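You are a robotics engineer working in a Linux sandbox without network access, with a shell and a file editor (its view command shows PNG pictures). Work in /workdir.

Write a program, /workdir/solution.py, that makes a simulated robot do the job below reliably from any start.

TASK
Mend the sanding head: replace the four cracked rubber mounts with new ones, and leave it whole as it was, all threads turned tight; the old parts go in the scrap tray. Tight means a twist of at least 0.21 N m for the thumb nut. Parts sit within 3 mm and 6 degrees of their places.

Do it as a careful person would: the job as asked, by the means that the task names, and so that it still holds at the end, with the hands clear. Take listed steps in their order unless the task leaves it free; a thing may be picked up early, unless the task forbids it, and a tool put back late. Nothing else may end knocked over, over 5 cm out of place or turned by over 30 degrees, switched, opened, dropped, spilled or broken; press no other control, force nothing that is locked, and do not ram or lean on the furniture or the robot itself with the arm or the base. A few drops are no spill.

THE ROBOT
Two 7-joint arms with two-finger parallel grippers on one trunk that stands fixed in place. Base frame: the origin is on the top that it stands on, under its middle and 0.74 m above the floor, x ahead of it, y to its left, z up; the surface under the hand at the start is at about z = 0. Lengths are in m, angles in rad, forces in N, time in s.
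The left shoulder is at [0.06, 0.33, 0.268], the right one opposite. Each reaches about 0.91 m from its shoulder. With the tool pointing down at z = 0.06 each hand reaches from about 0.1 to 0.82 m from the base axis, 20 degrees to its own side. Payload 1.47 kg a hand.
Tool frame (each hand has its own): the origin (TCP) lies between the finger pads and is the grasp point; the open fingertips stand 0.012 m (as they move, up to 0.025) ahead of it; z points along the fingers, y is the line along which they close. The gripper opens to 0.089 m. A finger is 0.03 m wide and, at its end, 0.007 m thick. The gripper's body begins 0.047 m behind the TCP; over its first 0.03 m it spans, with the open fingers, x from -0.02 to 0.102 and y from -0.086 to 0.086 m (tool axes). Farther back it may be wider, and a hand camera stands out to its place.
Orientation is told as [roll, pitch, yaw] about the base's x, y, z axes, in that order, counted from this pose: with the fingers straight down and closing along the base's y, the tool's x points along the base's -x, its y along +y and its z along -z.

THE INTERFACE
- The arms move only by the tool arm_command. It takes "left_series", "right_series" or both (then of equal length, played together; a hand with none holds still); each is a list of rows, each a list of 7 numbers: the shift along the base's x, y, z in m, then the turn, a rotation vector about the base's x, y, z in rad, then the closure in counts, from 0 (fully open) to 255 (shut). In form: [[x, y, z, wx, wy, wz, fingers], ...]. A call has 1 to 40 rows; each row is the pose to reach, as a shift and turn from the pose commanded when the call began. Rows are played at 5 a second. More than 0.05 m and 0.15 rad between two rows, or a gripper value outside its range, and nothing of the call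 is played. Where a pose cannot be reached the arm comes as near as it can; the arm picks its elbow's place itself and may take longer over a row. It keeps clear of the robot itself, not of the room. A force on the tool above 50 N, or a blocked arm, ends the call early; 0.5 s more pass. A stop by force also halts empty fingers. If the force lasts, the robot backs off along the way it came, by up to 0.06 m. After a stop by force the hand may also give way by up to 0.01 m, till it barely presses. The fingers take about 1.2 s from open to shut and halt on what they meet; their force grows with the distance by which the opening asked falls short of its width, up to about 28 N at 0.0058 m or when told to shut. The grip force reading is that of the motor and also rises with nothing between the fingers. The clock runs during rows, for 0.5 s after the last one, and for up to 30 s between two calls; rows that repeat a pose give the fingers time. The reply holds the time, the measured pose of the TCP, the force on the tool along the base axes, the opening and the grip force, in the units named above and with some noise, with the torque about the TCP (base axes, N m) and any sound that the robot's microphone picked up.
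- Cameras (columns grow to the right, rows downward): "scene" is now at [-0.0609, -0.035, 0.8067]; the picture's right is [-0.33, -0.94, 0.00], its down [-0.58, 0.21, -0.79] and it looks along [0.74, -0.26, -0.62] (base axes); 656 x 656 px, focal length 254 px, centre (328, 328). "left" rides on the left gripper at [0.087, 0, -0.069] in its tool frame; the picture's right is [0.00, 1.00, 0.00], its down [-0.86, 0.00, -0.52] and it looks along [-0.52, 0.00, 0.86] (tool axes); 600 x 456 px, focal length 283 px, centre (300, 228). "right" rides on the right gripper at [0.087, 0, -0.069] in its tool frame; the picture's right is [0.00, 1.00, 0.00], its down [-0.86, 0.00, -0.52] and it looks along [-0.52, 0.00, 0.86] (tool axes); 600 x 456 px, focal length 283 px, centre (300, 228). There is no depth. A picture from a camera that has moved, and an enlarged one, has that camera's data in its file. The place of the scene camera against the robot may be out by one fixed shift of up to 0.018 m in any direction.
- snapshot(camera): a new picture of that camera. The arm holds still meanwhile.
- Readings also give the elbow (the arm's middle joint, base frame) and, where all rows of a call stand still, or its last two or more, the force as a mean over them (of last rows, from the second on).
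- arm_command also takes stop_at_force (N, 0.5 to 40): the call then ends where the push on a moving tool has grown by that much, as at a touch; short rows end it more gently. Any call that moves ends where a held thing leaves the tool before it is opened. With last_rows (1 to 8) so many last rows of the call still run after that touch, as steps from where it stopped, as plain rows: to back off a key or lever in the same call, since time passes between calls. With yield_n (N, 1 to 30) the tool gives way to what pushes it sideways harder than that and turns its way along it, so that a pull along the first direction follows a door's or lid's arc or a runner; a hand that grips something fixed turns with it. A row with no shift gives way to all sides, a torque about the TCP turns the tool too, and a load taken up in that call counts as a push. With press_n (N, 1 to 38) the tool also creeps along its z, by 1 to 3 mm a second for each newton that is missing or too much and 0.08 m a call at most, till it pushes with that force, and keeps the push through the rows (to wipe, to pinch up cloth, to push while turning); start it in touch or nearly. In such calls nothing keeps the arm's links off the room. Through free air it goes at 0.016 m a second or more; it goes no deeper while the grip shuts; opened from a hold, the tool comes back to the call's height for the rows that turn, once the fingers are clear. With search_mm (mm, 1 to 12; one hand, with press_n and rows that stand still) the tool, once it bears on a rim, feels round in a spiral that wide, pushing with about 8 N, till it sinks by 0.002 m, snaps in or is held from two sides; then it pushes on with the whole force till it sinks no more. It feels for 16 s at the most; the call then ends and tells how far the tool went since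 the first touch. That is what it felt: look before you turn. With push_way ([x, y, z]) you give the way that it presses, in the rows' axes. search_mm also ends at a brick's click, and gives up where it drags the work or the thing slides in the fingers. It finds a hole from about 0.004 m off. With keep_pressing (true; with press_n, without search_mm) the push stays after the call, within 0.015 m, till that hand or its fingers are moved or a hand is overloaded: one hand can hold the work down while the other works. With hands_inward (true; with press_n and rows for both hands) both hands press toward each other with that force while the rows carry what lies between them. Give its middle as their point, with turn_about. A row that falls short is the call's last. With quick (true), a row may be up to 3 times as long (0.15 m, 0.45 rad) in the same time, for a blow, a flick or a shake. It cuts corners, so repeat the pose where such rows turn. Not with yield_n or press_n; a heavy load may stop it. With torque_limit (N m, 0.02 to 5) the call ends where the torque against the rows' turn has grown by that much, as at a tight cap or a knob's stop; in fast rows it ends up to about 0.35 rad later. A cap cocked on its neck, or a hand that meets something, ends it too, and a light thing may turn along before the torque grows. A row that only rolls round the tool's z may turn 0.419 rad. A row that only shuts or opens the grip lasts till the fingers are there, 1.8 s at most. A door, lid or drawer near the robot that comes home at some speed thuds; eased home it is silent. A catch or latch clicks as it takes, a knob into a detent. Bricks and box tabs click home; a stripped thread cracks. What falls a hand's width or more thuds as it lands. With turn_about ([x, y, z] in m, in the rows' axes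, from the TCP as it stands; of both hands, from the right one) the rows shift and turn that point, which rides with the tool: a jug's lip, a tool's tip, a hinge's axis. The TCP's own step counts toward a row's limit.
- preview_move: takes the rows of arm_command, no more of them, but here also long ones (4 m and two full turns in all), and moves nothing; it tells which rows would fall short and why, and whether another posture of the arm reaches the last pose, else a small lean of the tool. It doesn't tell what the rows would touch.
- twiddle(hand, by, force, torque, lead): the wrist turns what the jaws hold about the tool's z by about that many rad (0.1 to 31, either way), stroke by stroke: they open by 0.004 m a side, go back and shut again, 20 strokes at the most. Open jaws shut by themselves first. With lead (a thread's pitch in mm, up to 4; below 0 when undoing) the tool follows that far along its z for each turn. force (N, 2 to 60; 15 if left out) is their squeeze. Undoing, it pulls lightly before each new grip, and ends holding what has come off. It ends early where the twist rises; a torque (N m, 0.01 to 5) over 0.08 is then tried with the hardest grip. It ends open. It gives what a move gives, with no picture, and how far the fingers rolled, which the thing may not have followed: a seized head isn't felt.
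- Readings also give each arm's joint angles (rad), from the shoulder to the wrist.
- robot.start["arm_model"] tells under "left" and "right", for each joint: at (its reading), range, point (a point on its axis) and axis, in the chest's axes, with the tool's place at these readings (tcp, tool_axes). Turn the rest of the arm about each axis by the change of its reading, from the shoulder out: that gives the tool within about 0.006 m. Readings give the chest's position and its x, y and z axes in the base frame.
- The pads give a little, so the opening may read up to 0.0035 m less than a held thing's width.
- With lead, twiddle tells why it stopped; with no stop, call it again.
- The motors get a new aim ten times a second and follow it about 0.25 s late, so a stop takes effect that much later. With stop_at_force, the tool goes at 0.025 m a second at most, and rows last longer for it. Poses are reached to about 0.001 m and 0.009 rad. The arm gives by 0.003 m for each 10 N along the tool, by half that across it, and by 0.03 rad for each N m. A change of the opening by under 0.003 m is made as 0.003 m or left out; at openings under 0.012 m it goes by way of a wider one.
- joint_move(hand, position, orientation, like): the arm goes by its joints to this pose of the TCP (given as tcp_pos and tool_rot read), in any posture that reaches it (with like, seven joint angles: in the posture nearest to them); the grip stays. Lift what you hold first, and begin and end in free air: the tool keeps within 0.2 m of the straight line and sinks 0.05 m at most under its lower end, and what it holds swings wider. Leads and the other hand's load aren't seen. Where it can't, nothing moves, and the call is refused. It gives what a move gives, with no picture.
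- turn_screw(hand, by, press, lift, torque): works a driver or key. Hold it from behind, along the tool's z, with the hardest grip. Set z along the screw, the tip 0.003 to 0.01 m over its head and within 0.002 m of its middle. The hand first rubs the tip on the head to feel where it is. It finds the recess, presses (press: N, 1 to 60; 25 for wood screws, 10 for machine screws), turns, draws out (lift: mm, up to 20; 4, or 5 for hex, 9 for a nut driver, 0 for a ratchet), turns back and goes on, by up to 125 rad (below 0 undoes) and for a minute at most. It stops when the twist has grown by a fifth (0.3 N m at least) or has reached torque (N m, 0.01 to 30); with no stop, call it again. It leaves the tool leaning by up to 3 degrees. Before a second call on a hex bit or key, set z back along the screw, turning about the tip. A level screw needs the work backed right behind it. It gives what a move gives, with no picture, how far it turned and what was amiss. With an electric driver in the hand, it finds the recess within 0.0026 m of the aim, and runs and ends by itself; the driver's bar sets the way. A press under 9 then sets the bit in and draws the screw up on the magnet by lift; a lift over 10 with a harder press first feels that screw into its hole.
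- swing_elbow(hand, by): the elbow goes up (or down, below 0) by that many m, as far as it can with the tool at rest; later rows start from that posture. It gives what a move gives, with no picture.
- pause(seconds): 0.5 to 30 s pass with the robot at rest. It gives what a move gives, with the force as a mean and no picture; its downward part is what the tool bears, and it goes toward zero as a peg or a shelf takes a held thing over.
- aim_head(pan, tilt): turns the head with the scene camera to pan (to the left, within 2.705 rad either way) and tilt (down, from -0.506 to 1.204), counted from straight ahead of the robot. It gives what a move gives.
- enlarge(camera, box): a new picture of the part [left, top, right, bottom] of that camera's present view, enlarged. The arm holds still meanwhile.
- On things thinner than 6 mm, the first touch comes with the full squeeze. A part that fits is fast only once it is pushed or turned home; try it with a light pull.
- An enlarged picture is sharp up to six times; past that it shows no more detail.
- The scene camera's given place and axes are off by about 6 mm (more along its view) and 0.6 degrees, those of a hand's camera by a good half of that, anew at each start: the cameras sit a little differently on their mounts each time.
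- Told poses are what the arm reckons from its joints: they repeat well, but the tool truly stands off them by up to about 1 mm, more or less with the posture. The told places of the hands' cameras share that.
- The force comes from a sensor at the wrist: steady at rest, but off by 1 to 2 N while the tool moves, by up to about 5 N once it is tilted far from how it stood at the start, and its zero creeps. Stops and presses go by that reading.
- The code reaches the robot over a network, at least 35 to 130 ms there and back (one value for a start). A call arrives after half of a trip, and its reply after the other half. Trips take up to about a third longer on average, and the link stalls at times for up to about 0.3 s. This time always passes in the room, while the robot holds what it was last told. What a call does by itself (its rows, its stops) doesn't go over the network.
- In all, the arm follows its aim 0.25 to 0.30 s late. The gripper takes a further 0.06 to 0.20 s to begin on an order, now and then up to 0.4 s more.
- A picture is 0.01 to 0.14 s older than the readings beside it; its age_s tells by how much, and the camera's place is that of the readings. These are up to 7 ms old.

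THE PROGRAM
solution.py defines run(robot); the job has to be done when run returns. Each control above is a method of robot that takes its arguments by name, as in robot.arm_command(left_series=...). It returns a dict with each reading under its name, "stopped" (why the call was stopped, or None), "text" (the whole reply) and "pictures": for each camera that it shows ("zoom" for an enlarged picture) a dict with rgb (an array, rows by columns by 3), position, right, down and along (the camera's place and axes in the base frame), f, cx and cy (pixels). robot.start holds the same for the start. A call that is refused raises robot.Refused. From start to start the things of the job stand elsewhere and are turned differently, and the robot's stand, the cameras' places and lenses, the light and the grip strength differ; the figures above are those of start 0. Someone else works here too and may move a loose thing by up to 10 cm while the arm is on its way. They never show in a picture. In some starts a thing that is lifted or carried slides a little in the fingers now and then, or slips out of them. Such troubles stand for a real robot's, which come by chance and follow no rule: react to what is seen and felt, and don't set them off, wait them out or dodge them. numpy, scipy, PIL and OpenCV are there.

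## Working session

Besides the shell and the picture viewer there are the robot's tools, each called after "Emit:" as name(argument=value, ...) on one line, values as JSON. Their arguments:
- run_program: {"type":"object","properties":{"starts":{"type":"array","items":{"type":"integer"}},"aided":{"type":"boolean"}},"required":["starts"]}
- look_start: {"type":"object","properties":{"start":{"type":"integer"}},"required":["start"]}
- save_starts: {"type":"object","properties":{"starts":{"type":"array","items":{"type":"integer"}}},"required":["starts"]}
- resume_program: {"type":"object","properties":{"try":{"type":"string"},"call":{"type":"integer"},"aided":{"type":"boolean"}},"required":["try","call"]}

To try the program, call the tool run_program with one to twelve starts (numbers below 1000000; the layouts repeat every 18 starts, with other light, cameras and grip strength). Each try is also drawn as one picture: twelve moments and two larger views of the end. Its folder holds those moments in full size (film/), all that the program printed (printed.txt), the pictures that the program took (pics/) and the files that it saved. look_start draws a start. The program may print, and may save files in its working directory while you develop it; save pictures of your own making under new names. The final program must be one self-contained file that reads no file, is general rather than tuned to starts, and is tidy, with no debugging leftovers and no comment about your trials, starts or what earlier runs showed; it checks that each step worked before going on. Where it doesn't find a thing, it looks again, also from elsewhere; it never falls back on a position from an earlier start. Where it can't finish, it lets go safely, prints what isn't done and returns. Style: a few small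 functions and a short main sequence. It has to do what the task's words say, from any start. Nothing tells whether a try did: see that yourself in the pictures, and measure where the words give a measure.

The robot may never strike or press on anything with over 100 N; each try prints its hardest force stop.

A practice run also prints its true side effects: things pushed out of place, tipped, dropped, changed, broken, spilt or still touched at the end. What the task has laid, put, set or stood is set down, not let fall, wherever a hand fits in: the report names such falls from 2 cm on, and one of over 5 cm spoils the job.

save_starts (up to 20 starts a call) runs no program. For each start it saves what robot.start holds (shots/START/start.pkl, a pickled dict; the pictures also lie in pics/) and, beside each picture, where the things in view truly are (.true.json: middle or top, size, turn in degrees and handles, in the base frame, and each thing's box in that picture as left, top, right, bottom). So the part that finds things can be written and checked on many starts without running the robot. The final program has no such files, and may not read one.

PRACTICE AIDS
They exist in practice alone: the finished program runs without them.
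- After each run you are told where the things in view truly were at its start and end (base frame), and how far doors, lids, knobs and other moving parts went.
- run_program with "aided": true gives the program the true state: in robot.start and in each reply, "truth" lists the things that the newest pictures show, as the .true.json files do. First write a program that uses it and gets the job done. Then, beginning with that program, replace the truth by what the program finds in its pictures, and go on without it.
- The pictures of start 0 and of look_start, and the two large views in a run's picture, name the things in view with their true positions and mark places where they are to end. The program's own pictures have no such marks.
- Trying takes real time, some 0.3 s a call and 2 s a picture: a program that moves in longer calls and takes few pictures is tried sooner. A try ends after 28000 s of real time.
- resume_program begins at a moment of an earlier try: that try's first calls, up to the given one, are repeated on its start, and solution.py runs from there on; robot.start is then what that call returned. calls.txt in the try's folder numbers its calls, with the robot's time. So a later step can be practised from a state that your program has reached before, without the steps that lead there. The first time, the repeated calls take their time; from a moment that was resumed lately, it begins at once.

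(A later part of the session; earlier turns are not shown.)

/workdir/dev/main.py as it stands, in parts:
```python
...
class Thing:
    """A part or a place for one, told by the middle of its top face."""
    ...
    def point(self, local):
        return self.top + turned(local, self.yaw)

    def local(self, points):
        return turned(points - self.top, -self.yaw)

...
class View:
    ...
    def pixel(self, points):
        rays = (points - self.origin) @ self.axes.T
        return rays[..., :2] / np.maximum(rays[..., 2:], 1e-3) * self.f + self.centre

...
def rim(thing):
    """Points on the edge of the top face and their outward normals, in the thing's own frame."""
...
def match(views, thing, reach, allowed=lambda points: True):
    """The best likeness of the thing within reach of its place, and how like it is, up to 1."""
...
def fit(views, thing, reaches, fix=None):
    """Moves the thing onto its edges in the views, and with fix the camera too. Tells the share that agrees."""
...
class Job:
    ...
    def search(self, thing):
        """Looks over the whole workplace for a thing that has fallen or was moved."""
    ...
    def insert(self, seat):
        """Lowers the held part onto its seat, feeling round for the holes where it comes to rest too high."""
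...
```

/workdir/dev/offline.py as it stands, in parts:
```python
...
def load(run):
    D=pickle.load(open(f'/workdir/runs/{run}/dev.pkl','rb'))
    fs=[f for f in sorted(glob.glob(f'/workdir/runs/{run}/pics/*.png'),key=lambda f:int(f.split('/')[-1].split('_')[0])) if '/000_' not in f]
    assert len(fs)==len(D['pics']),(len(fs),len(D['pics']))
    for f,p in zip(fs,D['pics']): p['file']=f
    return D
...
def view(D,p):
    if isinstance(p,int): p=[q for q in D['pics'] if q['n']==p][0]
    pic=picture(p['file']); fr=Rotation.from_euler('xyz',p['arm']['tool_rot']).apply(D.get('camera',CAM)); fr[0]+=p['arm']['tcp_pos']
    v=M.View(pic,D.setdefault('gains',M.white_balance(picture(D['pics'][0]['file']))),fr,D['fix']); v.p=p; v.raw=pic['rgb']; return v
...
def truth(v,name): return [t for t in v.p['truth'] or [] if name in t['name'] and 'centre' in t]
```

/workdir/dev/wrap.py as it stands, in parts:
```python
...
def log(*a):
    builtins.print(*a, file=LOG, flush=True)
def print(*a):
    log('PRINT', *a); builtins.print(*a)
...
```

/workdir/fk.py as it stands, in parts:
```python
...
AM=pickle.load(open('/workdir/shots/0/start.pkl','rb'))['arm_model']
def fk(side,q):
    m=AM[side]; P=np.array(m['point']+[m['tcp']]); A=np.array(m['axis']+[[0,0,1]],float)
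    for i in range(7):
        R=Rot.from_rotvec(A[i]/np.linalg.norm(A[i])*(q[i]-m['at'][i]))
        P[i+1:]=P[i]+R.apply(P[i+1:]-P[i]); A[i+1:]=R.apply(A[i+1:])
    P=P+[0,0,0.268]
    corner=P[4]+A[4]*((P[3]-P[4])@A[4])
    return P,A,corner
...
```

```bash
cd /workdir && grep -v "      T" runs/020_start21/log.txt | sed -n '/^  71 /,/^  91 /p' | cut -c1-260; echo; grep -v "      T" runs/020_start33/log.txt | sed -n '/^  61 /,/^  97 /p' | cut -c1-230; cat fk.py
```

```text
  71 arm_com t=99.1 p=[0.4838 0.4343 0.1663] r=[-0.003 -0.002 -2.351] F=[-0.3 -0.7  0.3] w=0.0424 q=[-1.82 -0.52  1.46  2.23  0.6   1.06  0.09]  
  72 arm_com t=101.1 p=[0.4839 0.4345 0.1461] r=[-0.003 -0.002 -2.351] F=[-0.3  0.   0.2] w=0.0424 q=[-1.87 -0.51  1.54  2.26  0.62  1.    0.09] {'stop_at_force': 6} 
  73 twiddle t=174.3 p=[0.4837 0.4349 0.1511] r=[ 0.007 -0.005  0.618] F=[-0.4  0.4  0.2] w=0.042 q=[-1.9  -0.83  1.46  2.22  0.89  1.21  2.86] {'by': -25, 'lead': -1.25} ['fingers rolled: -15.551', 'strokes: 7']
  74 arm_com t=175.1 p=[0.4839 0.435  0.151 ] r=[-0.002  0.003  0.618] F=[-0.4  0.4 -0.3] w=0.042 q=[-1.91 -0.82  1.47  2.22  0.89  1.22  2.86]  
  75 arm_com t=176.6 p=[0.4838 0.4351 0.1511] r=[-0.002  0.003  0.618] F=[-0.7  1.1  0. ] w=0.0279 q=[-1.91 -0.82  1.47  2.22  0.89  1.22  2.86]  
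  76 arm_com t=177.6 p=[0.4838 0.4351 0.1511] r=[-0.002  0.003  0.618] F=[-0.3  0.9 -0.2] w=0.0279 q=[-1.91 -0.82  1.47  2.22  0.89  1.22  2.86] {'stop_at_force': 4} ["stopped in row 2 (left hand): the force on the tool changed by as much as was asked; the com
  77 arm_com t=178.5 p=[0.4836 0.435  0.1511] r=[-0.002 -0.004  0.618] F=[-0.3  0.1  0. ] w=0.0279 q=[-1.9  -0.82  1.46  2.22  0.89  1.21  2.86]  
  78 twiddle t=253.5 p=[0.4835 0.4347 0.1537] r=[-0.007  0.009 -0.229] F=[-0.3  0.5  0.3] w=0.042 q=[-0.69 -0.01  0.44  2.27  0.01  0.88  2.66] {'by': -25, 'lead': -1.25} ['fingers rolled: -14.888', 'strokes: 6']
  79 arm_com t=254.3 p=[0.4834 0.4346 0.1536] r=[ 0.     0.003 -0.229] F=[-0.5  0.2  0.2] w=0.042 q=[-0.68 -0.01  0.44  2.28  0.    0.87  2.66]  
  80 arm_com t=255.8 p=[0.4834 0.4346 0.1537] r=[ 0.     0.003 -0.229] F=[-0.5  0.4  0.3] w=0.0279 q=[-0.68 -0.01  0.44  2.28  0.    0.87  2.66]  
  81 arm_com t=256.9 p=[0.4834 0.4346 0.1537] r=[ 0.     0.003 -0.229] F=[-0.3  0.4  0.2] w=0.0279 q=[-0.68 -0.01  0.44  2.28  0.    0.87  2.66] {'stop_at_force': 4} ["stopped in row 2 (left hand): the force on the tool changed by as much as was asked; the com
  82 arm_com t=257.7 p=[0.4834 0.4346 0.1537] r=[ 0.     0.003 -0.229] F=[-0.5  0.5  0.2] w=0.0279 q=[-0.68 -0.01  0.44  2.28  0.    0.87  2.66]  
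  83 twiddle t=302.2 p=[0.4833 0.4343 0.1602] r=[ 0.009  0.005 -0.225] F=[-0.6  0.4 -0.4] w=0.0279 q=[-0.38 -0.02  0.14  2.28 -0.01  0.89  2.68] {'by': -25, 'lead': -1.25} ['fingers rolled: -9.425', 'strokes: 4', 'stopped: it has come off its thread and is sti
  84 arm_com t=303.0 p=[0.4832 0.4343 0.1601] r=[ 0.009  0.005 -0.225] F=[-0.5  0.5 -0.5] w=0.0279 q=[-0.38 -0.02  0.14  2.28 -0.01  0.89  2.68]  
  85 arm_com t=304.5 p=[0.4831 0.4344 0.1724] r=[ 0.002  0.    -0.225] F=[-0.7  0.6 -0.4] w=0.0279 q=[-0.38 -0.05  0.14  2.26  0.    0.92  2.67]  
  86 arm_com t=305.3 p=[0.4832 0.4341 0.1903] r=[ 0.002  0.    -0.225] F=[-0.4  0.1 -0.7] w=0.0279 q=[-0.38 -0.07  0.14  2.23  0.01  0.98  2.67]  
set_down nut
  87 arm_com t=307.8 p=[0.6099 0.3299 0.1999] r=[ 0.004  0.    -0.225] F=[-0.1  0.3 -0.5] w=0.0279 q=[-0.21  0.3   0.24  1.76 -0.08  1.1   2.97]  
  88 swing_e t=308.7 p=[0.6098 0.3298 0.1999] r=[ 0.004  0.    -0.225] F=[-0.1  0.3 -0.3] w=0.0279 q=[-0.21  0.3   0.24  1.76 -0.08  1.1   2.97] {'by': 0.1} ['left hand out of reach, approached as far as the arm can: row 1']
  89 joint_m t=310.7 p=[0.6101 0.3303 0.1997] r=[ 0.005  0.    -0.225] F=[-0.5  0.4 -0.2] w=0.0279 q=[-0.52  0.34  0.59  1.75 -0.22  1.11  3.06]  
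  90 joint_m t=311.9 p=[0.6102 0.3299 0.1995] r=[ 0.005  0.    -0.225] F=[-0.3  0.1 -0.1] w=0.0279 q=[-0.25  0.3   0.28  1.76 -0.1   1.1   2.98]  
REFUSED joint_move it found no way there; nothing moved
RAISE Unfinished the elbow cannot be kept clear of the wall in set_down
PRINT Stopped: the elbow cannot be kept clear of the wall. Not done: take apart, scrap old mounts, fit new mounts, put together
park nut [-0.295 -0.025] 180 r 0.26
set_down nut
  91 arm_com t=313.2 p=[0.6104 0.33   0.2003] r=[ 0.005  0.    -0.225] F=[-0.1 -0.1 -0.7] w=0.0279 q=[-0.25  0.3   0.28  1.75 -0.1   1.1   2.98]  

  61 arm_com t=90.3 p=[0.2614 0.1767 0.0317] r=[ 0.003 -0.003 -2.356] F=[-0.1 -0.3 -0.2] w=0.0844 q=[-0.08 -0.37  0.92  2.98  0.68  0.49  0.98]  
  62 arm_com t=91.3 p=[0.2613 0.1768 0.0616] r=[-0.002  0.005 -2.358] F=[-0.1 -0.3 -0.2] w=0.0844 q=[-0.02 -0.55  0.85  2.96  0.66  0.68  0.98]  
pick nut
  63 arm_com t=92.8 p=[0.2614 0.1765 0.1901] r=[ 0.     0.004 -2.356] F=[ 0.2 -0.3 -0.3] w=0.0844 q=[ 0.   -0.91  0.58  2.76  0.47  1.24  1.  ]  
  64 arm_com t=94.2 p=[0.3369 0.2632 0.1902] r=[-0.002  0.    -2.358] F=[ 0.2 -0.1  0.1] w=0.0844 q=[-0.23 -0.68  0.43  2.69  0.3   1.1   0.76]  
  65 swing_e t=95.3 p=[0.3359 0.2627 0.1897] r=[-0.004  0.003 -2.358] F=[ 0.3 -0.4 -0.1] w=0.0844 q=[-0.54 -0.81  0.7   2.68  0.52  1.2   0.56] {'by': -0.03} 
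  66 arm_com t=96.7 p=[0.4108 0.3491 0.1901] r=[ 0.005 -0.005 -2.36 ] F=[ 0.2 -0.5  0.2] w=0.0844 q=[-0.8  -0.46  0.69  2.5   0.34  1.04  0.44]  
  67 swing_e t=97.9 p=[0.4103 0.3486 0.1899] r=[ 0.004 -0.001 -2.358] F=[ 0.2 -0.2  0.1] w=0.0844 q=[-1.11 -0.64  0.95  2.48  0.57  1.14  0.25] {'by': -0.03} 
  68 arm_com t=99.5 p=[0.4843 0.4357 0.1905] r=[-0.003 -0.006 -2.358] F=[ 0.2 -0.1  0. ] w=0.0844 q=[-1.55 -0.2   1.25  2.22  0.23  1.01  0.36]  
  69 arm_com t=101.1 p=[0.4843 0.4355 0.1903] r=[-0.003 -0.006 -2.358] F=[ 0.1 -0.2  0.1] w=0.042 q=[-1.54 -0.2   1.25  2.22  0.23  1.01  0.36]  
  70 arm_com t=101.9 p=[0.4832 0.4345 0.167 ] r=[ 0.    -0.002 -2.36 ] F=[ 0.4 -0.4 -0.1] w=0.042 q=[-1.61 -0.15  1.34  2.26  0.19  0.93  0.39]  
  71 arm_com t=103.9 p=[0.4843 0.4338 0.1469] r=[ 0.002  0.    -2.36 ] F=[ 0.3 -0.1  0.2] w=0.042 q=[-1.71 -0.02  1.47  2.29  0.02  0.85  0.52] {'stop_at_force': 6} 
  72 twiddle t=171.2 p=[0.4841 0.4348 0.15  ] r=[ 0.002  0.01  -0.035] F=[ 0.1 -0.1  0. ] w=0.042 q=[-0.66  0.    0.42  2.28 -0.    0.87  2.87] {'by': -25, 'lead': -1.25} ['fingers rolled: -14.905', 'strokes: 6']
  73 arm_com t=172.1 p=[0.4838 0.4349 0.1499] r=[-0.003  0.    -0.035] F=[ 0.1 -0.2  0.2] w=0.042 q=[-0.67 -0.01  0.42  2.29  0.01  0.86  2.86]  
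  74 arm_com t=173.5 p=[0.4839 0.4349 0.15  ] r=[-0.003 -0.002 -0.035] F=[-0.2 -0.8  0.1] w=0.0281 q=[-0.67 -0.01  0.42  2.29  0.01  0.86  2.86]  
  75 arm_com t=174.6 p=[0.4839 0.4349 0.15  ] r=[-0.003 -0.002 -0.035] F=[ 0.1 -0.3 -0.2] w=0.0281 q=[-0.66 -0.01  0.42  2.29  0.01  0.86  2.86] {'stop_at_force': 4} ["stopped in row 2 (left hand): the force on the tool changed by
  76 arm_com t=175.5 p=[0.4839 0.4348 0.15  ] r=[-0.002  0.002 -0.035] F=[-0.1 -0.2  0.2] w=0.0281 q=[-0.66 -0.01  0.42  2.29  0.    0.86  2.86]  
  77 twiddle t=250.2 p=[0.4843 0.4346 0.1532] r=[ 0.     0.004 -0.211] F=[ 0.  -0.5  0. ] w=0.042 q=[-0.25 -0.01  0.01  2.28 -0.    0.87  2.69] {'by': -25, 'lead': -1.25} ['fingers rolled: -15.533', 'strokes: 6']
  78 arm_com t=251.1 p=[0.4843 0.4345 0.1532] r=[ 0.     0.004 -0.211] F=[ 0.1 -0.6  0. ] w=0.042 q=[-0.25 -0.01  0.01  2.28 -0.    0.87  2.69]  
  79 arm_com t=252.5 p=[0.4843 0.4345 0.1532] r=[ 0.     0.004 -0.211] F=[ 0.  -0.6  0.2] w=0.0281 q=[-0.25 -0.01  0.01  2.28 -0.    0.87  2.69]  
  80 arm_com t=253.6 p=[0.4843 0.4345 0.1532] r=[ 0.     0.004 -0.211] F=[ 0.1 -0.4  0. ] w=0.0281 q=[-0.25 -0.01  0.01  2.28 -0.    0.87  2.69] {'stop_at_force': 4} ["stopped in row 2 (left hand): the force on the tool changed by
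  81 arm_com t=254.4 p=[0.4841 0.4345 0.1532] r=[ 0.002 -0.004 -0.211] F=[ 0.6 -0.2  0.1] w=0.0281 q=[-0.25 -0.01  0.01  2.29  0.    0.87  2.69]  
  82 twiddle t=298.5 p=[0.4835 0.4346 0.1597] r=[ 0.007 -0.002 -0.211] F=[ 0.1 -0.4 -0.6] w=0.0281 q=[-0.2  -0.03 -0.04  2.28 -0.01  0.88  2.7 ] {'by': -25, 'lead': -1.25} ['fingers rolled: -9.425', 'strokes: 4', 'stopped: it has 
  83 arm_com t=299.3 p=[0.4835 0.4346 0.1597] r=[ 0.007  0.    -0.211] F=[ 0.3 -0.3 -0.6] w=0.0281 q=[-0.2  -0.03 -0.04  2.28 -0.01  0.88  2.7 ]  
  84 arm_com t=300.8 p=[0.4831 0.4348 0.1721] r=[-0.003  0.002 -0.211] F=[ 0.2 -0.5 -0.6] w=0.0281 q=[-0.2  -0.04 -0.05  2.26  0.    0.93  2.69]  
  85 arm_com t=301.6 p=[0.4835 0.4347 0.1899] r=[-0.003  0.002 -0.211] F=[ 0.2 -0.4 -0.7] w=0.0281 q=[-0.2  -0.06 -0.05  2.23  0.    0.98  2.69]  
set_down nut
  86 arm_com t=303.4 p=[0.5582 0.3951 0.1901] r=[ 0.004  0.002 -1.047] F=[ 0.3 -0.4 -0.7] w=0.0281 q=[-0.14  0.14  0.02  1.98 -0.    1.02  1.97]  
  87 arm_com t=305.2 p=[0.6331 0.3568 0.1904] r=[ 0.     0.    -1.883] F=[ 0.3 -0.6 -0.5] w=0.0281 q=[-0.15  0.38  0.12  1.66 -0.05  1.11  1.24]  
  88 arm_com t=306.6 p=[0.6337 0.3575 0.0683] r=[ 0.003  0.002 -1.88 ] F=[ 0.4 -0.2 -0.1] w=0.0281 q=[-0.13  0.54  0.09  1.79 -0.07  0.81  1.26]  
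  89 arm_com t=310.4 p=[0.6329 0.3567 0.0268] r=[ 0.002  0.    -1.88 ] F=[-0.1 -0.5  0.5] w=0.0281 q=[-0.12  0.61  0.08  1.8  -0.07  0.73  1.26] {'stop_at_force': 4} ["stopped in row 16 (left hand): the force on the tool changed b
release nut dz 0.3
  90 arm_com t=311.7 p=[0.6329 0.3567 0.0267] r=[ 0.002  0.    -1.88 ] F=[ 0.3 -0.5 -0.2] w=0.042 q=[-0.12  0.61  0.08  1.8  -0.07  0.73  1.26]  
  91 arm_com t=312.9 p=[0.6327 0.357  0.0568] r=[ 0.002  0.    -1.882] F=[ 0.3 -0.8 -0.2] w=0.042 q=[-0.12  0.56  0.08  1.8  -0.06  0.79  1.25]  
pick washer
  92 arm_com t=314.5 p=[0.6321 0.3574 0.1901] r=[-0.002  0.    -1.88 ] F=[ 0.3 -0.6 -0.1] w=0.042 q=[-0.12  0.38  0.08  1.66 -0.04  1.11  1.24]  
  93 arm_com t=315.5 p=[0.6098 0.3304 0.1998] r=[-0.002  0.    -1.882] F=[ 0.4 -0.5 -0.2] w=0.042 q=[-0.09  0.29  0.1   1.75 -0.03  1.1   1.28]  
  94 joint_m t=317.1 p=[0.6102 0.3295 0.2002] r=[-0.002 -0.002 -1.883] F=[ 0.3 -0.5 -0.2] w=0.042 q=[-0.63  0.38  0.74  1.74 -0.28  1.13  1.44]  
  95 joint_m t=318.4 p=[0.6101 0.3291 0.2007] r=[-0.003 -0.003 -1.883] F=[ 0.2 -0.4 -0.3] w=0.042 q=[-0.36  0.31  0.41  1.75 -0.14  1.11  1.35]  
  96 joint_m t=319.9 p=[0.61   0.3288 0.201 ] r=[ 0.     0.    -1.887] F=[ 0.2 -0.7  0.3] w=0.042 q=[-0.89  0.53  1.09  1.73 -0.5   1.2   1.59]  
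RAISE Unfinished the elbow cannot be kept clear of the wall in pick
PRINT Stopped: the elbow cannot be kept clear of the wall. Not done: take apart, scrap old mounts, fit new mounts, put together
  97 arm_com t=320.8 p=[0.61   0.3294 0.2198] r=[-0.002 -0.002 -1.887] F=[ 0.2 -0.3 -0.4] w=0.042 q=[-0.89  0.5   1.1   1.7  -0.47  1.24  1.57]  
import pickle, numpy as np
from scipy.spatial.transform import Rotation as Rot
np.set_printoptions(precision=3,suppress=True,linewidth=200)
AM=pickle.load(open('/workdir/shots/0/start.pkl','rb'))['arm_model']
def fk(side,q):
    m=AM[side]; P=np.array(m['point']+[m['tcp']]); A=np.array(m['axis']+[[0,0,1]],float)
    for i in range(7):
        R=Rot.from_rotvec(A[i]/np.linalg.norm(A[i])*(q[i]-m['at'][i]))
        P[i+1:]=P[i]+R.apply(P[i+1:]-P[i]); A[i+1:]=R.apply(A[i+1:])
    P=P+[0,0,0.268]
    corner=P[4]+A[4]*((P[3]-P[4])@A[4])
    return P,A,corner
def uvz(p,Y): return np.array([p[0]*np.cos(Y)+p[1]*np.sin(Y),-p[0]*np.sin(Y)+p[1]*np.cos(Y),p[2]])
if __name__=='__main__':
  Y=np.pi/4
  for tag,q in [('hit',[-1.225,-0.567,0.522,2.089,0.267,1.555]),('hit',[-0.878,-0.822,0.346,2.079,0.255,1.845]),('hit',[-0.984,-0.813,0.424,2.135,0.304,1.766]),('hit',[-0.888,-0.621,0.475,2.086,0.26,1.63]),('hit',[-0.773,-0.698,0.41,2.229,0.239,1.536]),('hit',[-1.29,-0.654,0.316,2.187,0.182,1.581]),
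   ('start',[-1.84,-0.68,0.38,2.18,0.24,1.6]),('start',[-0.95,-0.87,0.35,2.08,0.28,1.89]),('start',[-1.08,-0.97,0.38,2.2,0.33,1.87]),
   ('ok',[-1.223,-0.103,1.023,1.805,0.086,1.389]),('ok',[-1.112,0.005,1.147,1.976,-0.009,1.166]),('ok',[-1.112,-0.122,0.846,2.213,0.108,1.009]),('ok',[-1.534,-0.241,1.23,2.201,0.264,1.038]),('ok',[-0.663,-0.178,0.375,2.108,0.11,1.162]),('ok',[-0.597,-0.04,0.33,2.258,0.079,0.923])]:
    P,A,c=fk('left',q+[0]); print(tag,'elbow',uvz(P[3],Y),'corner',uvz(c,Y),'wrist',uvz(P[4],Y),'tcp',uvz(P[7],Y),'j4axis',uvz(A[3],Y))
```

```bash
cd /workdir && python3 fk.py; grep -n "force" runs/018_start30/log.txt | grep -v "as much as" | grep -v stop_at | head -3 | cut -c1-300;  grep -v "      T" runs/018_start30/log.txt | grep -B7 -m1 "above 50\|N)" | cut -c1-250; python3 -c "
from fk import *
m=AM['left']
for k in m: print(k,np.array(m[k]))"; git -C /workdir log 2>/dev/null | head -1; grep -n -A16 "def tuck_elbow" dev/main_v2.py
```

```text
hit elbow [0.179 0.117 0.54 ] corner [0.18  0.096 0.614] wrist [0.522 0.093 0.61 ] tcp [0.599 0.093 0.363] j4axis [0.012 0.963 0.268]
hit elbow [0.097 0.156 0.504] corner [0.073 0.141 0.576] wrist [0.395 0.069 0.668] tcp [0.469 0.054 0.422] j4axis [0.143 0.958 0.248]
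hit elbow [0.104 0.134 0.504] corner [0.086 0.113 0.577] wrist [0.417 0.058 0.642] tcp [0.492 0.048 0.395] j4axis [0.097 0.949 0.299]
hit elbow [0.146 0.153 0.533] corner [0.137 0.135 0.608] wrist [0.463 0.031 0.625] tcp [0.533 0.011 0.378] j4axis [0.279 0.923 0.266]
hit elbow [0.124 0.172 0.523] corner [0.118 0.153 0.598] wrist [0.441 0.041 0.598] tcp [0.522 0.018 0.353] j4axis [0.317 0.913 0.256]
hit elbow [0.162 0.11  0.531] corner [0.165 0.095 0.607] wrist [0.497 0.179 0.612] tcp [0.571 0.2   0.365] j4axis [-0.244  0.951  0.189]
start elbow [0.22  0.054 0.526] corner [0.231 0.039 0.602] wrist [0.482 0.271 0.613] tcp [0.54  0.323 0.367] j4axis [-0.665  0.709  0.233]
start elbow [0.089 0.142 0.495] corner [0.063 0.124 0.565] wrist [0.384 0.074 0.672] tcp [0.459 0.062 0.426] j4axis [0.064 0.963 0.262]
start elbow [0.076 0.11  0.474] corner [0.055 0.086 0.544] wrist [0.383 0.078 0.642] tcp [0.457 0.075 0.395] j4axis [-0.069  0.95   0.306]
ok elbow [0.292 0.149 0.562] corner [0.3   0.136 0.638] wrist [ 0.584 -0.045  0.577] tcp [ 0.649 -0.086  0.33 ] j4axis [0.549 0.832 0.088]
ok elbow [0.313 0.153 0.561] corner [0.334 0.131 0.632] wrist [ 0.548 -0.1    0.496] tcp [ 0.6   -0.154  0.249] j4axis [ 0.731  0.682 -0.005]
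ok elbow [0.287 0.153 0.563] corner [0.32  0.128 0.628] wrist [ 0.581 -0.001  0.447] tcp [ 0.649 -0.035  0.2  ] j4axis [0.491 0.866 0.091]
ok elbow [0.271 0.119 0.557] corner [0.3   0.087 0.621] wrist [ 0.578 -0.01   0.447] tcp [ 0.65  -0.035  0.2  ] j4axis [0.443 0.868 0.225]
ok elbow [0.27  0.172 0.565] corner [0.292 0.155 0.637] wrist [0.577 0.011 0.513] tcp [ 0.65  -0.034  0.27 ] j4axis [0.471 0.879 0.065]
ok elbow [0.31  0.167 0.563] corner [0.35  0.143 0.625] wrist [0.588 0.01  0.417] tcp [ 0.65  -0.035  0.171] j4axis [0.495 0.869 0.013]
82:      T keys ['stopped', 'text', 'time', 'left_tcp_pos', 'left_tool_rot', 'left_ft_force', 'left_mean force', 'left_ft_torque', 'left_width', 'left_grip_force', 'left_joint angles', 'left_elbow', 'right_tcp_pos', 'right_tool_rot', 'right_ft_force', 'right_mean force', 'right_ft_torque', 'right_wi
at [ 0.845  0.239 -0.111  1.548  0.026  1.356 -2.409]
range [[-3.054  3.054]
 [-2.025  2.059]
 [-3.054  3.054]
 [-0.052  3.159]
 [-3.054  3.054]
 [-1.658  3.107]
 [-3.054  3.054]]
point [[ 0.06   0.33   0.   ]
 [ 0.06   0.33   0.   ]
 [ 0.106  0.278  0.285]
 [ 0.144  0.244  0.272]
 [ 0.404  0.008  0.275]
 [ 0.404  0.008  0.275]
 [ 0.46  -0.043  0.178]]
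axis [[ 0.     0.    -1.   ]
 [ 0.748  0.663  0.   ]
 [-0.157  0.177 -0.972]
 [ 0.672  0.74   0.026]
 [-0.727  0.653  0.213]
 [ 0.668  0.744  0.001]
 [-0.001 -0.001  1.   ]]
slides [False False False False False False False]
tcp [ 0.461 -0.043  0.028]
tool_axes [[-1.    -0.    -0.001]
 [-0.     1.     0.001]
 [ 0.001  0.001 -1.   ]]
280:    def tuck_elbow(self):
281-        """An upright elbow would swing back into the wall or a shelf; leaning inward it stays low and clear."""
282-        lean = -self.mirror * turned(self.read('elbow') - self.shoulder, -self.bearing(self.position))[1]
283-        if lean > 0.08 or apart(self.position, self.shoulder) > NEAR + 0.02:
284-            return
285-        if lean > 0.01:
286-            self.note(self.robot.swing_elbow(hand=self.side, by=-0.03))
287-        elif not self.held and self.position[2] > TRAVEL_Z - 0.005:
288-            self.level(max(self.position[2], 0.23))
289-            like = [-np.pi / 2 - self.mirror * self.bearing(self.position), -0.6, 1.4, 2.1, 0.6, 1.2,
290-                    self.read('joint angles')[6]]
291-            with suppress(self.robot.Refused):
292-                self.note(self.robot.joint_move(hand=self.side, position=self.position.tolist(), like=like,
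293-                                                orientation=wrapped(self.angles).tolist()))
294-
295-    def jaws(self, opening):
296-        self.closure = float(np.clip(255 * (1 - opening / 0.089), 0, 255))
```

```bash
cd /workdir && ls runs/018_start30/film; grep -v "      T" runs/018_start30/log.txt | grep -n -i "blocked\|overload\|too high\|exceed" | head -3 | cut -c1-420; grep -v "      T" runs/018_start30/log.txt | sed -n '/^  7[4-9] /,/^  92 /p' | cut -c1-170
```

```text
00_0s.png
01_16s.png
02_26s.png
03_32s.png
04_45s.png
05_56s.png
06_67s.png
07_78s.png
08_154s.png
09_229s.png
10_290s.png
11_314s.png
103:  85 arm_com t=308.9 p=[0.4133 0.3771 0.2109] r=[ 0.004  0.004 -1.597] F=[-0.3 -0.3 -0.2] w=0.0239 q=[-2.32  0.57  2.3   2.44 -0.46  1.15  1.81]  ['the left upper arm leant on something, up to 129 N', 'stopped in row 8 (left hand): the arm was blocked; the commanded pose is now the measured one']
104:RAISE Unfinished the arm is blocked or out of reach in set_down
105:PRINT Stopped: the arm is blocked or out of reach. Not done: take apart, scrap old mounts, fit new mounts, put together
  74 arm_com t=293.4 p=[0.5052 0.6126 0.1896] r=[-0.002 -0.002 -2.355] F=[-0.8  0.2 -0.3] w=0.042 q=[-1.61  0.54  1.24  1.84 -0.56  1.17  0.61]  
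  75 arm_com t=295.2 p=[0.4844 0.435  0.1898] r=[-0.002  0.    -2.355] F=[-0.2 -0.1 -0.4] w=0.042 q=[-1.95  0.34  1.79  2.21 -0.39  1.04  0.84]  
  76 arm_com t=296.1 p=[0.4846 0.4351 0.1896] r=[-0.002 -0.002 -2.357] F=[-0.4 -0.3  0.1] w=0.038 q=[-1.94  0.34  1.78  2.21 -0.38  1.04  0.84]  
  77 arm_com t=296.9 p=[0.4846 0.4351 0.1552] r=[-0.004 -0.004 -2.357] F=[ 0.  -0.2 -0.2] w=0.038 q=[-1.81  0.3   1.62  2.26 -0.37  0.94  0.83]  
  78 arm_com t=298.5 p=[0.4844 0.4348 0.1402] r=[-0.002 -0.002 -2.357] F=[-0.4 -0.3 -0.2] w=0.038 q=[-1.74  0.29  1.54  2.28 -0.38  0.89  0.83] {'stop_at_force': 6} 
  79 arm_com t=299.9 p=[0.4844 0.4349 0.1401] r=[-0.002 -0.002 -2.357] F=[-0.3 -0.3 -0.1] w=0.0239 q=[-1.74  0.29  1.54  2.28 -0.38  0.89  0.83]  
  80 arm_com t=301.3 p=[0.4851 0.4351 0.1526] r=[-0.002 -0.002 -2.357] F=[-0.3 -0.3 -0.7] w=0.0239 q=[-1.8   0.29  1.61  2.26 -0.37  0.92  0.82]  
  81 arm_com t=302.2 p=[0.4848 0.4358 0.1899] r=[ 0.     0.002 -2.356] F=[-0.2 -0.5 -0.6] w=0.0239 q=[-1.96  0.33  1.79  2.21 -0.38  1.03  0.83]  
set_down washer
  82 arm_com t=303.6 p=[0.5102 0.3297 0.2296] r=[ 0.     0.002 -2.356] F=[-0.2 -0.3 -0.3] w=0.0239 q=[-1.81  0.22  1.89  2.1  -0.23  1.12  0.97]  
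REFUSED joint_move it found no way there; nothing moved
  83 arm_com t=304.4 p=[0.486  0.3403 0.2243] r=[ 0.     0.004 -2.358] F=[-0.2  0.4 -0.1] w=0.0239 q=[-1.93  0.36  2.01  2.19 -0.36  1.13  1.05]  
  84 arm_com t=305.2 p=[0.5103 0.3306 0.2303] r=[-0.002  0.    -2.355] F=[-0.1 -0.3 -0.3] w=0.0239 q=[-1.8   0.23  1.87  2.1  -0.25  1.13  0.98]  
REFUSED joint_move it found no way there; nothing moved
  85 arm_com t=308.9 p=[0.4133 0.3771 0.2109] r=[ 0.004  0.004 -1.597] F=[-0.3 -0.3 -0.2] w=0.0239 q=[-2.32  0.57  2.3   2.44 -0.46  1.15  1.81]  ['the left upper arm lea
RAISE Unfinished the arm is blocked or out of reach in set_down
PRINT Stopped: the arm is blocked or out of reach. Not done: take apart, scrap old mounts, fit new mounts, put together
park washer [-0.13  0.11] 270 r 0.27
set_down washer
  86 arm_com t=310.1 p=[0.4152 0.377  0.2116] r=[ 0.005  0.    -1.594] F=[-0.5 -0.2 -0.2] w=0.0239 q=[-2.32  0.57  2.29  2.43 -0.46  1.15  1.81]  ['the left upper arm lea
REFUSED joint_move it found no way there; nothing moved
  87 arm_com t=312.1 p=[0.4146 0.3795 0.212 ] r=[ 0.005  0.002 -1.586] F=[-0.1 -0.1 -0.1] w=0.0239 q=[-2.32  0.57  2.3   2.43 -0.46  1.15  1.81]  ['the left upper arm lea
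RAISE Unfinished the arm is blocked or out of reach in set_down
  88 arm_com t=313.7 p=[0.4134 0.378  0.2423] r=[-0.014  0.031 -1.588] F=[-0.3 -0.2 -0.4] w=0.0239 q=[-2.31  0.58  2.35  2.35 -0.45  1.27  1.83]  ['the left upper arm lea
  89 snapshot
END calls 89 real 426
```

View /workdir/runs/018_start30/film.png

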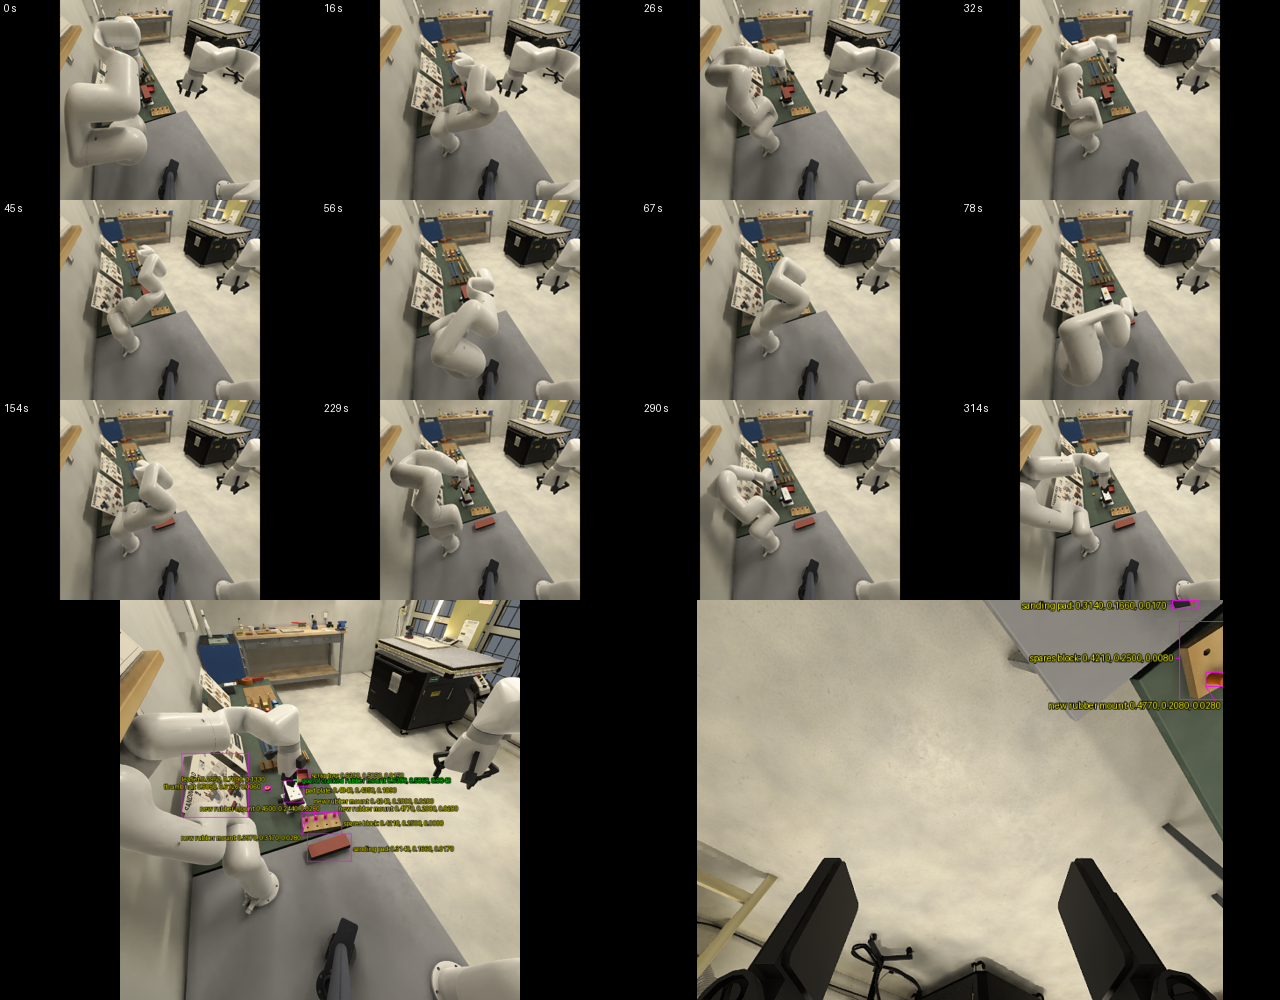

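```bash
cd /workdir && cat > /tmp/tw2.py <<'E'
import re,sys,glob,numpy as np
sys.path.insert(0,'/workdir')
from fk import fk,uvz
rows=[]
for d in sorted(glob.glob('runs/01[3-8]*')+glob.glob('runs/02*')):
    left=int(d.split('start')[1])%18 not in (0,4,5,8,11,13,16,17)
    if not left or not glob.glob(d+'/log.txt'): continue
    prev=None
    for l in open(d+'/log.txt'):
        m=re.search(r'q=\[([^\]]*)\]',l)
        if not m: continue
        q=np.array(m.group(1).split(),float); P,A,c=fk('left',q); sh=np.array([.06,.33,0])
        dd=P[7]-sh; b=np.arctan2(dd[1],dd[0]); e=P[3]-sh; lean=-(-np.sin(b)*e[0]+np.cos(b)*e[1])
        if 'twiddle' in l.split()[1] and prev[0]>0.03:
            rows.append((float(re.search(r"'by': (\S+?),",l).group(1)),prev[0],prev[1][0],prev[1][6],lean,q[0],q[6],float(re.search(r'rolled: ([-\d.]+)',l).group(1)),int(re.search(r'strokes: (\d+)',l).group(1)),d[5:]))
        prev=lean,q
for r in sorted(rows,key=lambda r:(np.sign(r[0]),r[3])): print('by %5.1f lean %.2f q1 %.2f q7 %5.2f -> lean %5.2f q1 %5.2f q7 %5.2f rolled %5.1f in %d %s'%r)
E
python3 /tmp/tw2.py
```

```text
by -25.0 lean 0.27 q1 -2.03 q7 -0.32 -> lean  0.23 q1 -1.94 q7  2.78 rolled -15.5 in 6 020_start30
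by -25.0 lean 0.25 q1 -1.97 q7 -0.26 -> lean  0.22 q1 -1.92 q7  2.80 rolled -15.5 in 6 020_start43
by -25.0 lean 0.18 q1 -1.90 q7 -0.06 -> lean  0.22 q1 -1.91 q7  2.81 rolled -15.6 in 7 018_start37
by -25.0 lean 0.17 q1 -1.90 q7 -0.01 -> lean  0.21 q1 -1.91 q7  2.83 rolled -15.5 in 6 018_start30
by -25.0 lean 0.15 q1 -1.88 q7  0.04 -> lean  0.21 q1 -1.91 q7  2.84 rolled -15.5 in 6 017_start19
by -25.0 lean 0.15 q1 -1.88 q7  0.04 -> lean  0.21 q1 -1.91 q7  2.84 rolled -15.5 in 6 020_start27
by -25.0 lean 0.14 q1 -1.87 q7  0.06 -> lean  0.21 q1 -1.91 q7  2.83 rolled -15.5 in 6 017_start28
by -25.0 lean 0.14 q1 -1.87 q7  0.06 -> lean  0.21 q1 -1.91 q7  2.85 rolled -15.6 in 7 018_start27
by -25.0 lean 0.14 q1 -1.88 q7  0.06 -> lean  0.21 q1 -1.91 q7  2.82 rolled -15.5 in 6 020_start38
by -25.0 lean 0.14 q1 -1.87 q7  0.09 -> lean  0.21 q1 -1.90 q7  2.86 rolled -15.6 in 7 020_start21
by -25.0 lean 0.13 q1 -1.87 q7  0.10 -> lean  0.21 q1 -1.90 q7  2.84 rolled -15.6 in 7 018_start20
by -25.0 lean 0.12 q1 -1.86 q7  0.13 -> lean  0.21 q1 -1.91 q7  2.83 rolled -15.5 in 6 018_start32
by -25.0 lean 0.11 q1 -1.87 q7  0.17 -> lean  0.21 q1 -1.92 q7  2.83 rolled -15.5 in 6 017_start24
by -25.0 lean 0.11 q1 -1.85 q7  0.18 -> lean  0.21 q1 -1.91 q7  2.84 rolled -15.6 in 7 017_start20
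by -25.0 lean 0.09 q1 -1.84 q7  0.22 -> lean  0.21 q1 -1.91 q7  2.83 rolled -15.5 in 6 017_start25
by -25.0 lean 0.04 q1 -1.85 q7  0.43 -> lean  0.09 q1 -1.81 q7  2.35 rolled -11.5 in 6 013_start15
by -25.0 lean 0.09 q1 -1.81 q7  2.35 -> lean  0.00 q1 -0.55 q7  3.07 rolled -16.2 in 6 013_start15
by -25.0 lean 0.13 q1 -1.84 q7  2.59 -> lean  0.00 q1 -0.82 q7  3.05 rolled  -9.8 in 4 017_start24
by -25.0 lean 0.23 q1 -1.94 q7  2.78 -> lean  0.20 q1 -1.89 q7  2.87 rolled -15.7 in 6 020_start30
by -25.0 lean 0.22 q1 -1.92 q7  2.80 -> lean  0.01 q1 -1.26 q7  3.04 rolled -15.7 in 6 020_start43
by -25.0 lean 0.22 q1 -1.91 q7  2.81 -> lean  0.01 q1 -0.84 q7  3.05 rolled -15.7 in 6 018_start37
by -25.0 lean 0.21 q1 -1.92 q7  2.83 -> lean  0.03 q1 -1.68 q7  2.92 rolled -15.7 in 6 017_start24
by -25.0 lean 0.21 q1 -1.91 q7  2.83 -> lean  0.00 q1 -0.73 q7  2.55 rolled -14.7 in 6 017_start25
by -25.0 lean 0.21 q1 -1.91 q7  2.83 -> lean  0.00 q1 -0.71 q7  2.56 rolled -14.8 in 6 017_start28
by -25.0 lean 0.21 q1 -1.91 q7  2.83 -> lean  0.00 q1 -0.71 q7  2.54 rolled -14.7 in 6 018_start30
by -25.0 lean 0.21 q1 -1.91 q7  2.83 -> lean  0.00 q1 -0.73 q7  2.52 rolled -14.7 in 6 018_start32
by -25.0 lean 0.21 q1 -1.92 q7  2.83 -> lean -0.01 q1 -2.01 q7  2.62 rolled -14.8 in 6 020_start38
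by -25.0 lean 0.21 q1 -1.91 q7  2.84 -> lean  0.00 q1 -0.75 q7  2.73 rolled -14.9 in 6 017_start19
by -25.0 lean 0.21 q1 -1.91 q7  2.84 -> lean  0.00 q1 -0.70 q7  2.54 rolled -14.7 in 6 017_start20
by -25.0 lean 0.21 q1 -1.90 q7  2.84 -> lean  0.00 q1 -0.72 q7  2.55 rolled -14.7 in 6 018_start20
by -25.0 lean 0.21 q1 -1.92 q7  2.84 -> lean -0.00 q1 -0.69 q7  2.69 rolled -14.9 in 6 020_start27
by -25.0 lean 0.21 q1 -1.91 q7  2.85 -> lean  0.00 q1 -0.71 q7  2.64 rolled -14.9 in 6 018_start27
by -25.0 lean 0.20 q1 -1.90 q7  2.86 -> lean  0.00 q1 -0.69 q7  2.66 rolled -14.9 in 6 020_start21
by -25.0 lean 0.20 q1 -1.90 q7  2.88 -> lean  0.00 q1 -0.89 q7  2.65 rolled -11.8 in 5 020_start30
by  25.0 lean 0.25 q1 1.16 q7 -0.25 -> lean  0.01 q1  1.53 q7 -2.79 rolled  19.0 in 7 020_start27
by  25.0 lean 0.24 q1 -1.94 q7 -0.20 -> lean  0.00 q1 -0.50 q7 -2.50 rolled  18.8 in 7 017_start25
by  25.0 lean 0.22 q1 -1.93 q7 -0.18 -> lean  0.00 q1 -0.55 q7 -2.58 rolled  18.9 in 7 017_start20
by  25.0 lean 0.20 q1 -1.92 q7 -0.11 -> lean  0.00 q1 -0.49 q7 -2.50 rolled  18.7 in 7 018_start20
by  25.0 lean 0.18 q1 -1.89 q7 -0.04 -> lean  0.00 q1 -0.45 q7 -2.62 rolled  18.9 in 7 017_start19
by  25.0 lean 0.15 q1 -1.86 q7  0.07 -> lean  0.00 q1 -0.45 q7 -2.61 rolled  18.9 in 7 020_start38
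by  25.0 lean 0.12 q1 -1.84 q7  0.13 -> lean  0.00 q1 -0.44 q7 -2.60 rolled  18.9 in 7 017_start28
by  25.0 lean 0.12 q1 -1.78 q7  0.16 -> lean  0.00 q1 -0.39 q7 -2.60 rolled  18.9 in 7 018_start37
by  25.0 lean 0.10 q1 -1.82 q7  0.19 -> lean -0.00 q1 -0.42 q7 -2.62 rolled  18.9 in 7 018_start32
```

```bash
cd /workdir && grep "^park\|^release" runs/020_start31/log.txt | head -12; grep -v "      T" runs/020_start31/log.txt | sed -n '/^  30[5-9] /,/^  315 /p' | cut -c1-200; grep -n "thumb nut" runs/020_start31/log.txt | grep -o "^[0-9]*:\|thumb nut[^;]*" | paste -sd' ' | cut -c1-900; grep -v "      T" runs/020_start29/log.txt | grep -B4 "release plate dz 5.8" | cut -c1-200; grep "^park" runs/020_start29/log.txt
```

```text
park plate [ 0.005 -0.145] 180 r 0.35
park washer [ 0.155 -0.16 ] 90 r 0.49
park pad [-0.325  0.02 ] 270 r 0.28
park nut [ 0.005 -0.085] 90 r 0.37
release pad dz -0.0
release nut dz -1.5
release washer dz -0.1
release plate dz -0.2
release old mount dz -0.1
release old mount dz -0.1
release old mount dz 0.1
release old mount dz 0.2
  305 arm_com t=719.5 p=[ 0.4554 -0.3633  0.1442] r=[0.    0.002 2.363] F=[-0.6  0.4  1.5] w=0.0 q=[-0.13 -0.13  0.04  2.44  0.01  0.83  0.69] {'stop_at_force': 4} ["stopped in row 9 (right hand): the
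home washer dz -0.8
pick nut
  306 arm_com t=720.6 p=[ 0.4545 -0.3635  0.1897] r=[-0.004 -0.002  2.363] F=[-0.6  0.6  0.4] w=0.0 q=[-0.13 -0.2   0.04  2.37  0.01  0.97  0.68]  
  307 arm_com t=722.0 p=[ 0.3648 -0.3928  0.1898] r=[ 0.001 -0.005  2.355] F=[-0.7  0.5  0.7] w=0.0 q=[-0.18 -0.51 -0.03  2.63 -0.01  1.03  0.59]  
  308 pause t=723.1 p=[ 0.365  -0.3927  0.1898] r=[ 0.003 -0.007  2.356] F=[-0.8  0.5  0.7] w=0.0 q=[-0.18 -0.5  -0.03  2.62 -0.01  1.03  0.59]  
  309 enlarge
spot nut score 0.81 share 1.00 err [-0.1  0.4] yaw -0.0 tilt 0 moved 4.0
  310 arm_com t=726.4 p=[ 0.4162 -0.4392  0.1905] r=[ 0.    -0.003  0.784] F=[-0.7  0.4  0.7] w=0.0 q=[-0.48 -0.29  0.17  2.44  0.06  0.98  2.01]  
  311 arm_com t=728.1 p=[ 0.416  -0.4392  0.1902] r=[ 0.    -0.003  0.784] F=[-0.7  0.5  0.7] w=0.0416 q=[-0.48 -0.29  0.17  2.44  0.06  0.98  2.01]  
  312 arm_com t=729.8 p=[ 0.4156 -0.4385  0.047 ] r=[ 0.002 -0.004  0.786] F=[-0.9  0.4  0.3] w=0.0416 q=[-0.48  0.04  0.18  2.6  -0.01  0.5   2.06]  
  313 arm_com t=731.8 p=[ 0.4164 -0.4388  0.032 ] r=[ 0.    -0.007  0.785] F=[-1.3  0.5  1.8] w=0.0416 q=[-0.48  0.09  0.17  2.61 -0.02  0.44  2.08] {'stop_at_force': 6} ["stopped in row 7 (right hand
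RAISE Lost the nut is not where it was seen in pick
  314 arm_com t=732.7 p=[ 0.4165 -0.4388  0.0321] r=[ 0.    -0.005  0.786] F=[-1.1  0.3  1.3] w=0.0416 q=[-0.48  0.09  0.17  2.61 -0.03  0.44  2.08]  
SEARCH nut
  315 arm_com t=734.4 p=[ 0.4157 -0.4382  0.1898] r=[0.003 0.003 0.783] F=[-1.3  0.4  0.7] w=0.0416 q=[-0.46 -0.28  0.16  2.44  0.05  0.98  2.02]  
146: thumb nut [0.416, -0.439, 0.006] y-134.0 t0
set_down plate
  94 arm_com t=318.7 p=[ 0.3952 -0.5085  0.1896] r=[ 0.002 -0.002  2.353] F=[-0.8  0.8 -2. ] w=0.0579 q=[ 0.02 -0.29 -0.48  2.42 -0.16  0.99  0.43]  
  95 arm_com t=320.1 p=[ 0.396  -0.509   0.0628] r=[0.002 0.    2.351] F=[-0.2  0.6 -1.5] w=0.0579 q=[ 0.04  0.02 -0.52  2.57  0.02  0.56  0.29]  
  96 arm_com t=323.6 p=[ 0.3955 -0.5088  0.0283] r=[ 0.002 -0.002  2.351] F=[-0.3  0.6 -1.7] w=0.0579 q=[ 0.02  0.14 -0.49  2.57  0.15  0.45  0.19] {'stop_at_force': 4} ["stopped in row 14 (right hand
release plate dz 5.8
park plate [-0.01  -0.145] 180 r 0.38
park washer [-0.145 -0.13 ] 180 r 0.26
park pad [-0.355  0.035] 153 r 0.29
park nut [0.17 0.08] 90 r 0.64
```

```bash
cd /workdir && cat > /tmp/cg.py <<'E'
import sys; sys.path.insert(0,'/workdir/dev')
from offline import *
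ims=[]
for run in ('020_start27','020_start29','020_start34','020_start44','020_start53'):
    D=load(run)
    for p in [p for p in D['pics'] if p['held']=='pad'][:1]:
        v=view(D,p); t=truth(v,'sanding pad')[0]; tcp=np.array(p['arm']['tcp_pos'])
        for dz in (0,):
            th=M.Thing(M.PAD,[*tcp[:2],.034+dz],p['arm']['tool_rot'][2]); f,s=M.match([v],th,.08); a=f.top.copy(); sh=M.fit([v],f,(.006,.002))
            print(run,t['centre'],t['tilt'],'tcp',tcp*1e3,'w',p['arm']['width'],'true off',th.local(np.array(t['centre']))*1e3,'match',th.local(a)*1e3,'fit',th.local(f.top)*1e3,round(s,2),round(sh,2))
        im=v.raw[...,::-1].copy()
        for q in v.pixel(f.point(M.rim(f)[0])): cv2.circle(im,tuple(int(x) for x in q),2,(0,255,0),-1)
        ims.append(cv2.resize(im,None,fx=.6,fy=.6,interpolation=cv2.INTER_AREA))
cv2.imwrite('/tmp/m.png',np.hstack(ims[:4]))
E
python3 /tmp/cg.py
```

```text
020_start27 [0.315, 0.103, 0.017] 1 tcp [314.9 102.5  32.6] w 0.0495 true off [ -0.42  -0.28 -17.  ] match [0. 0. 0.] fit [-0.13  0.03  0.  ] 0.89 0.25
020_start29 [0.282, -0.137, 0.017] 0 tcp [ 281.5 -136.3   32.3] w 0.0493 true off [ -0.82  -0.27 -17.  ] match [0. 0. 0.] fit [-3.93 -0.14  0.  ] 0.8 0.0
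020_start34 [0.28, -0.117, 0.017] 0 tcp [ 279.7 -116.5   33. ] w 0.0493 true off [ -0.57  -0.13 -17.  ] match [-1.26 -3.92  0.  ] fit [-1.15 -3.66  0.  ] 0.7 0.6
020_start44 [0.306, -0.163, 0.017] 0 tcp [ 306.8 -162.3   32.2] w 0.0491 true off [  0.06   1.06 -17.  ] match [2.89 2.94 0.  ] fit [1.02 4.53 0.  ] 0.77 0.64
020_start53 [0.279, -0.139, 0.017] 1 tcp [ 279.  -138.5   32. ] w 0.0492 true off [ -0.47   0.16 -17.  ] match [0. 0. 0.] fit [-0.44 -0.17  0.  ] 0.71 0.39
```

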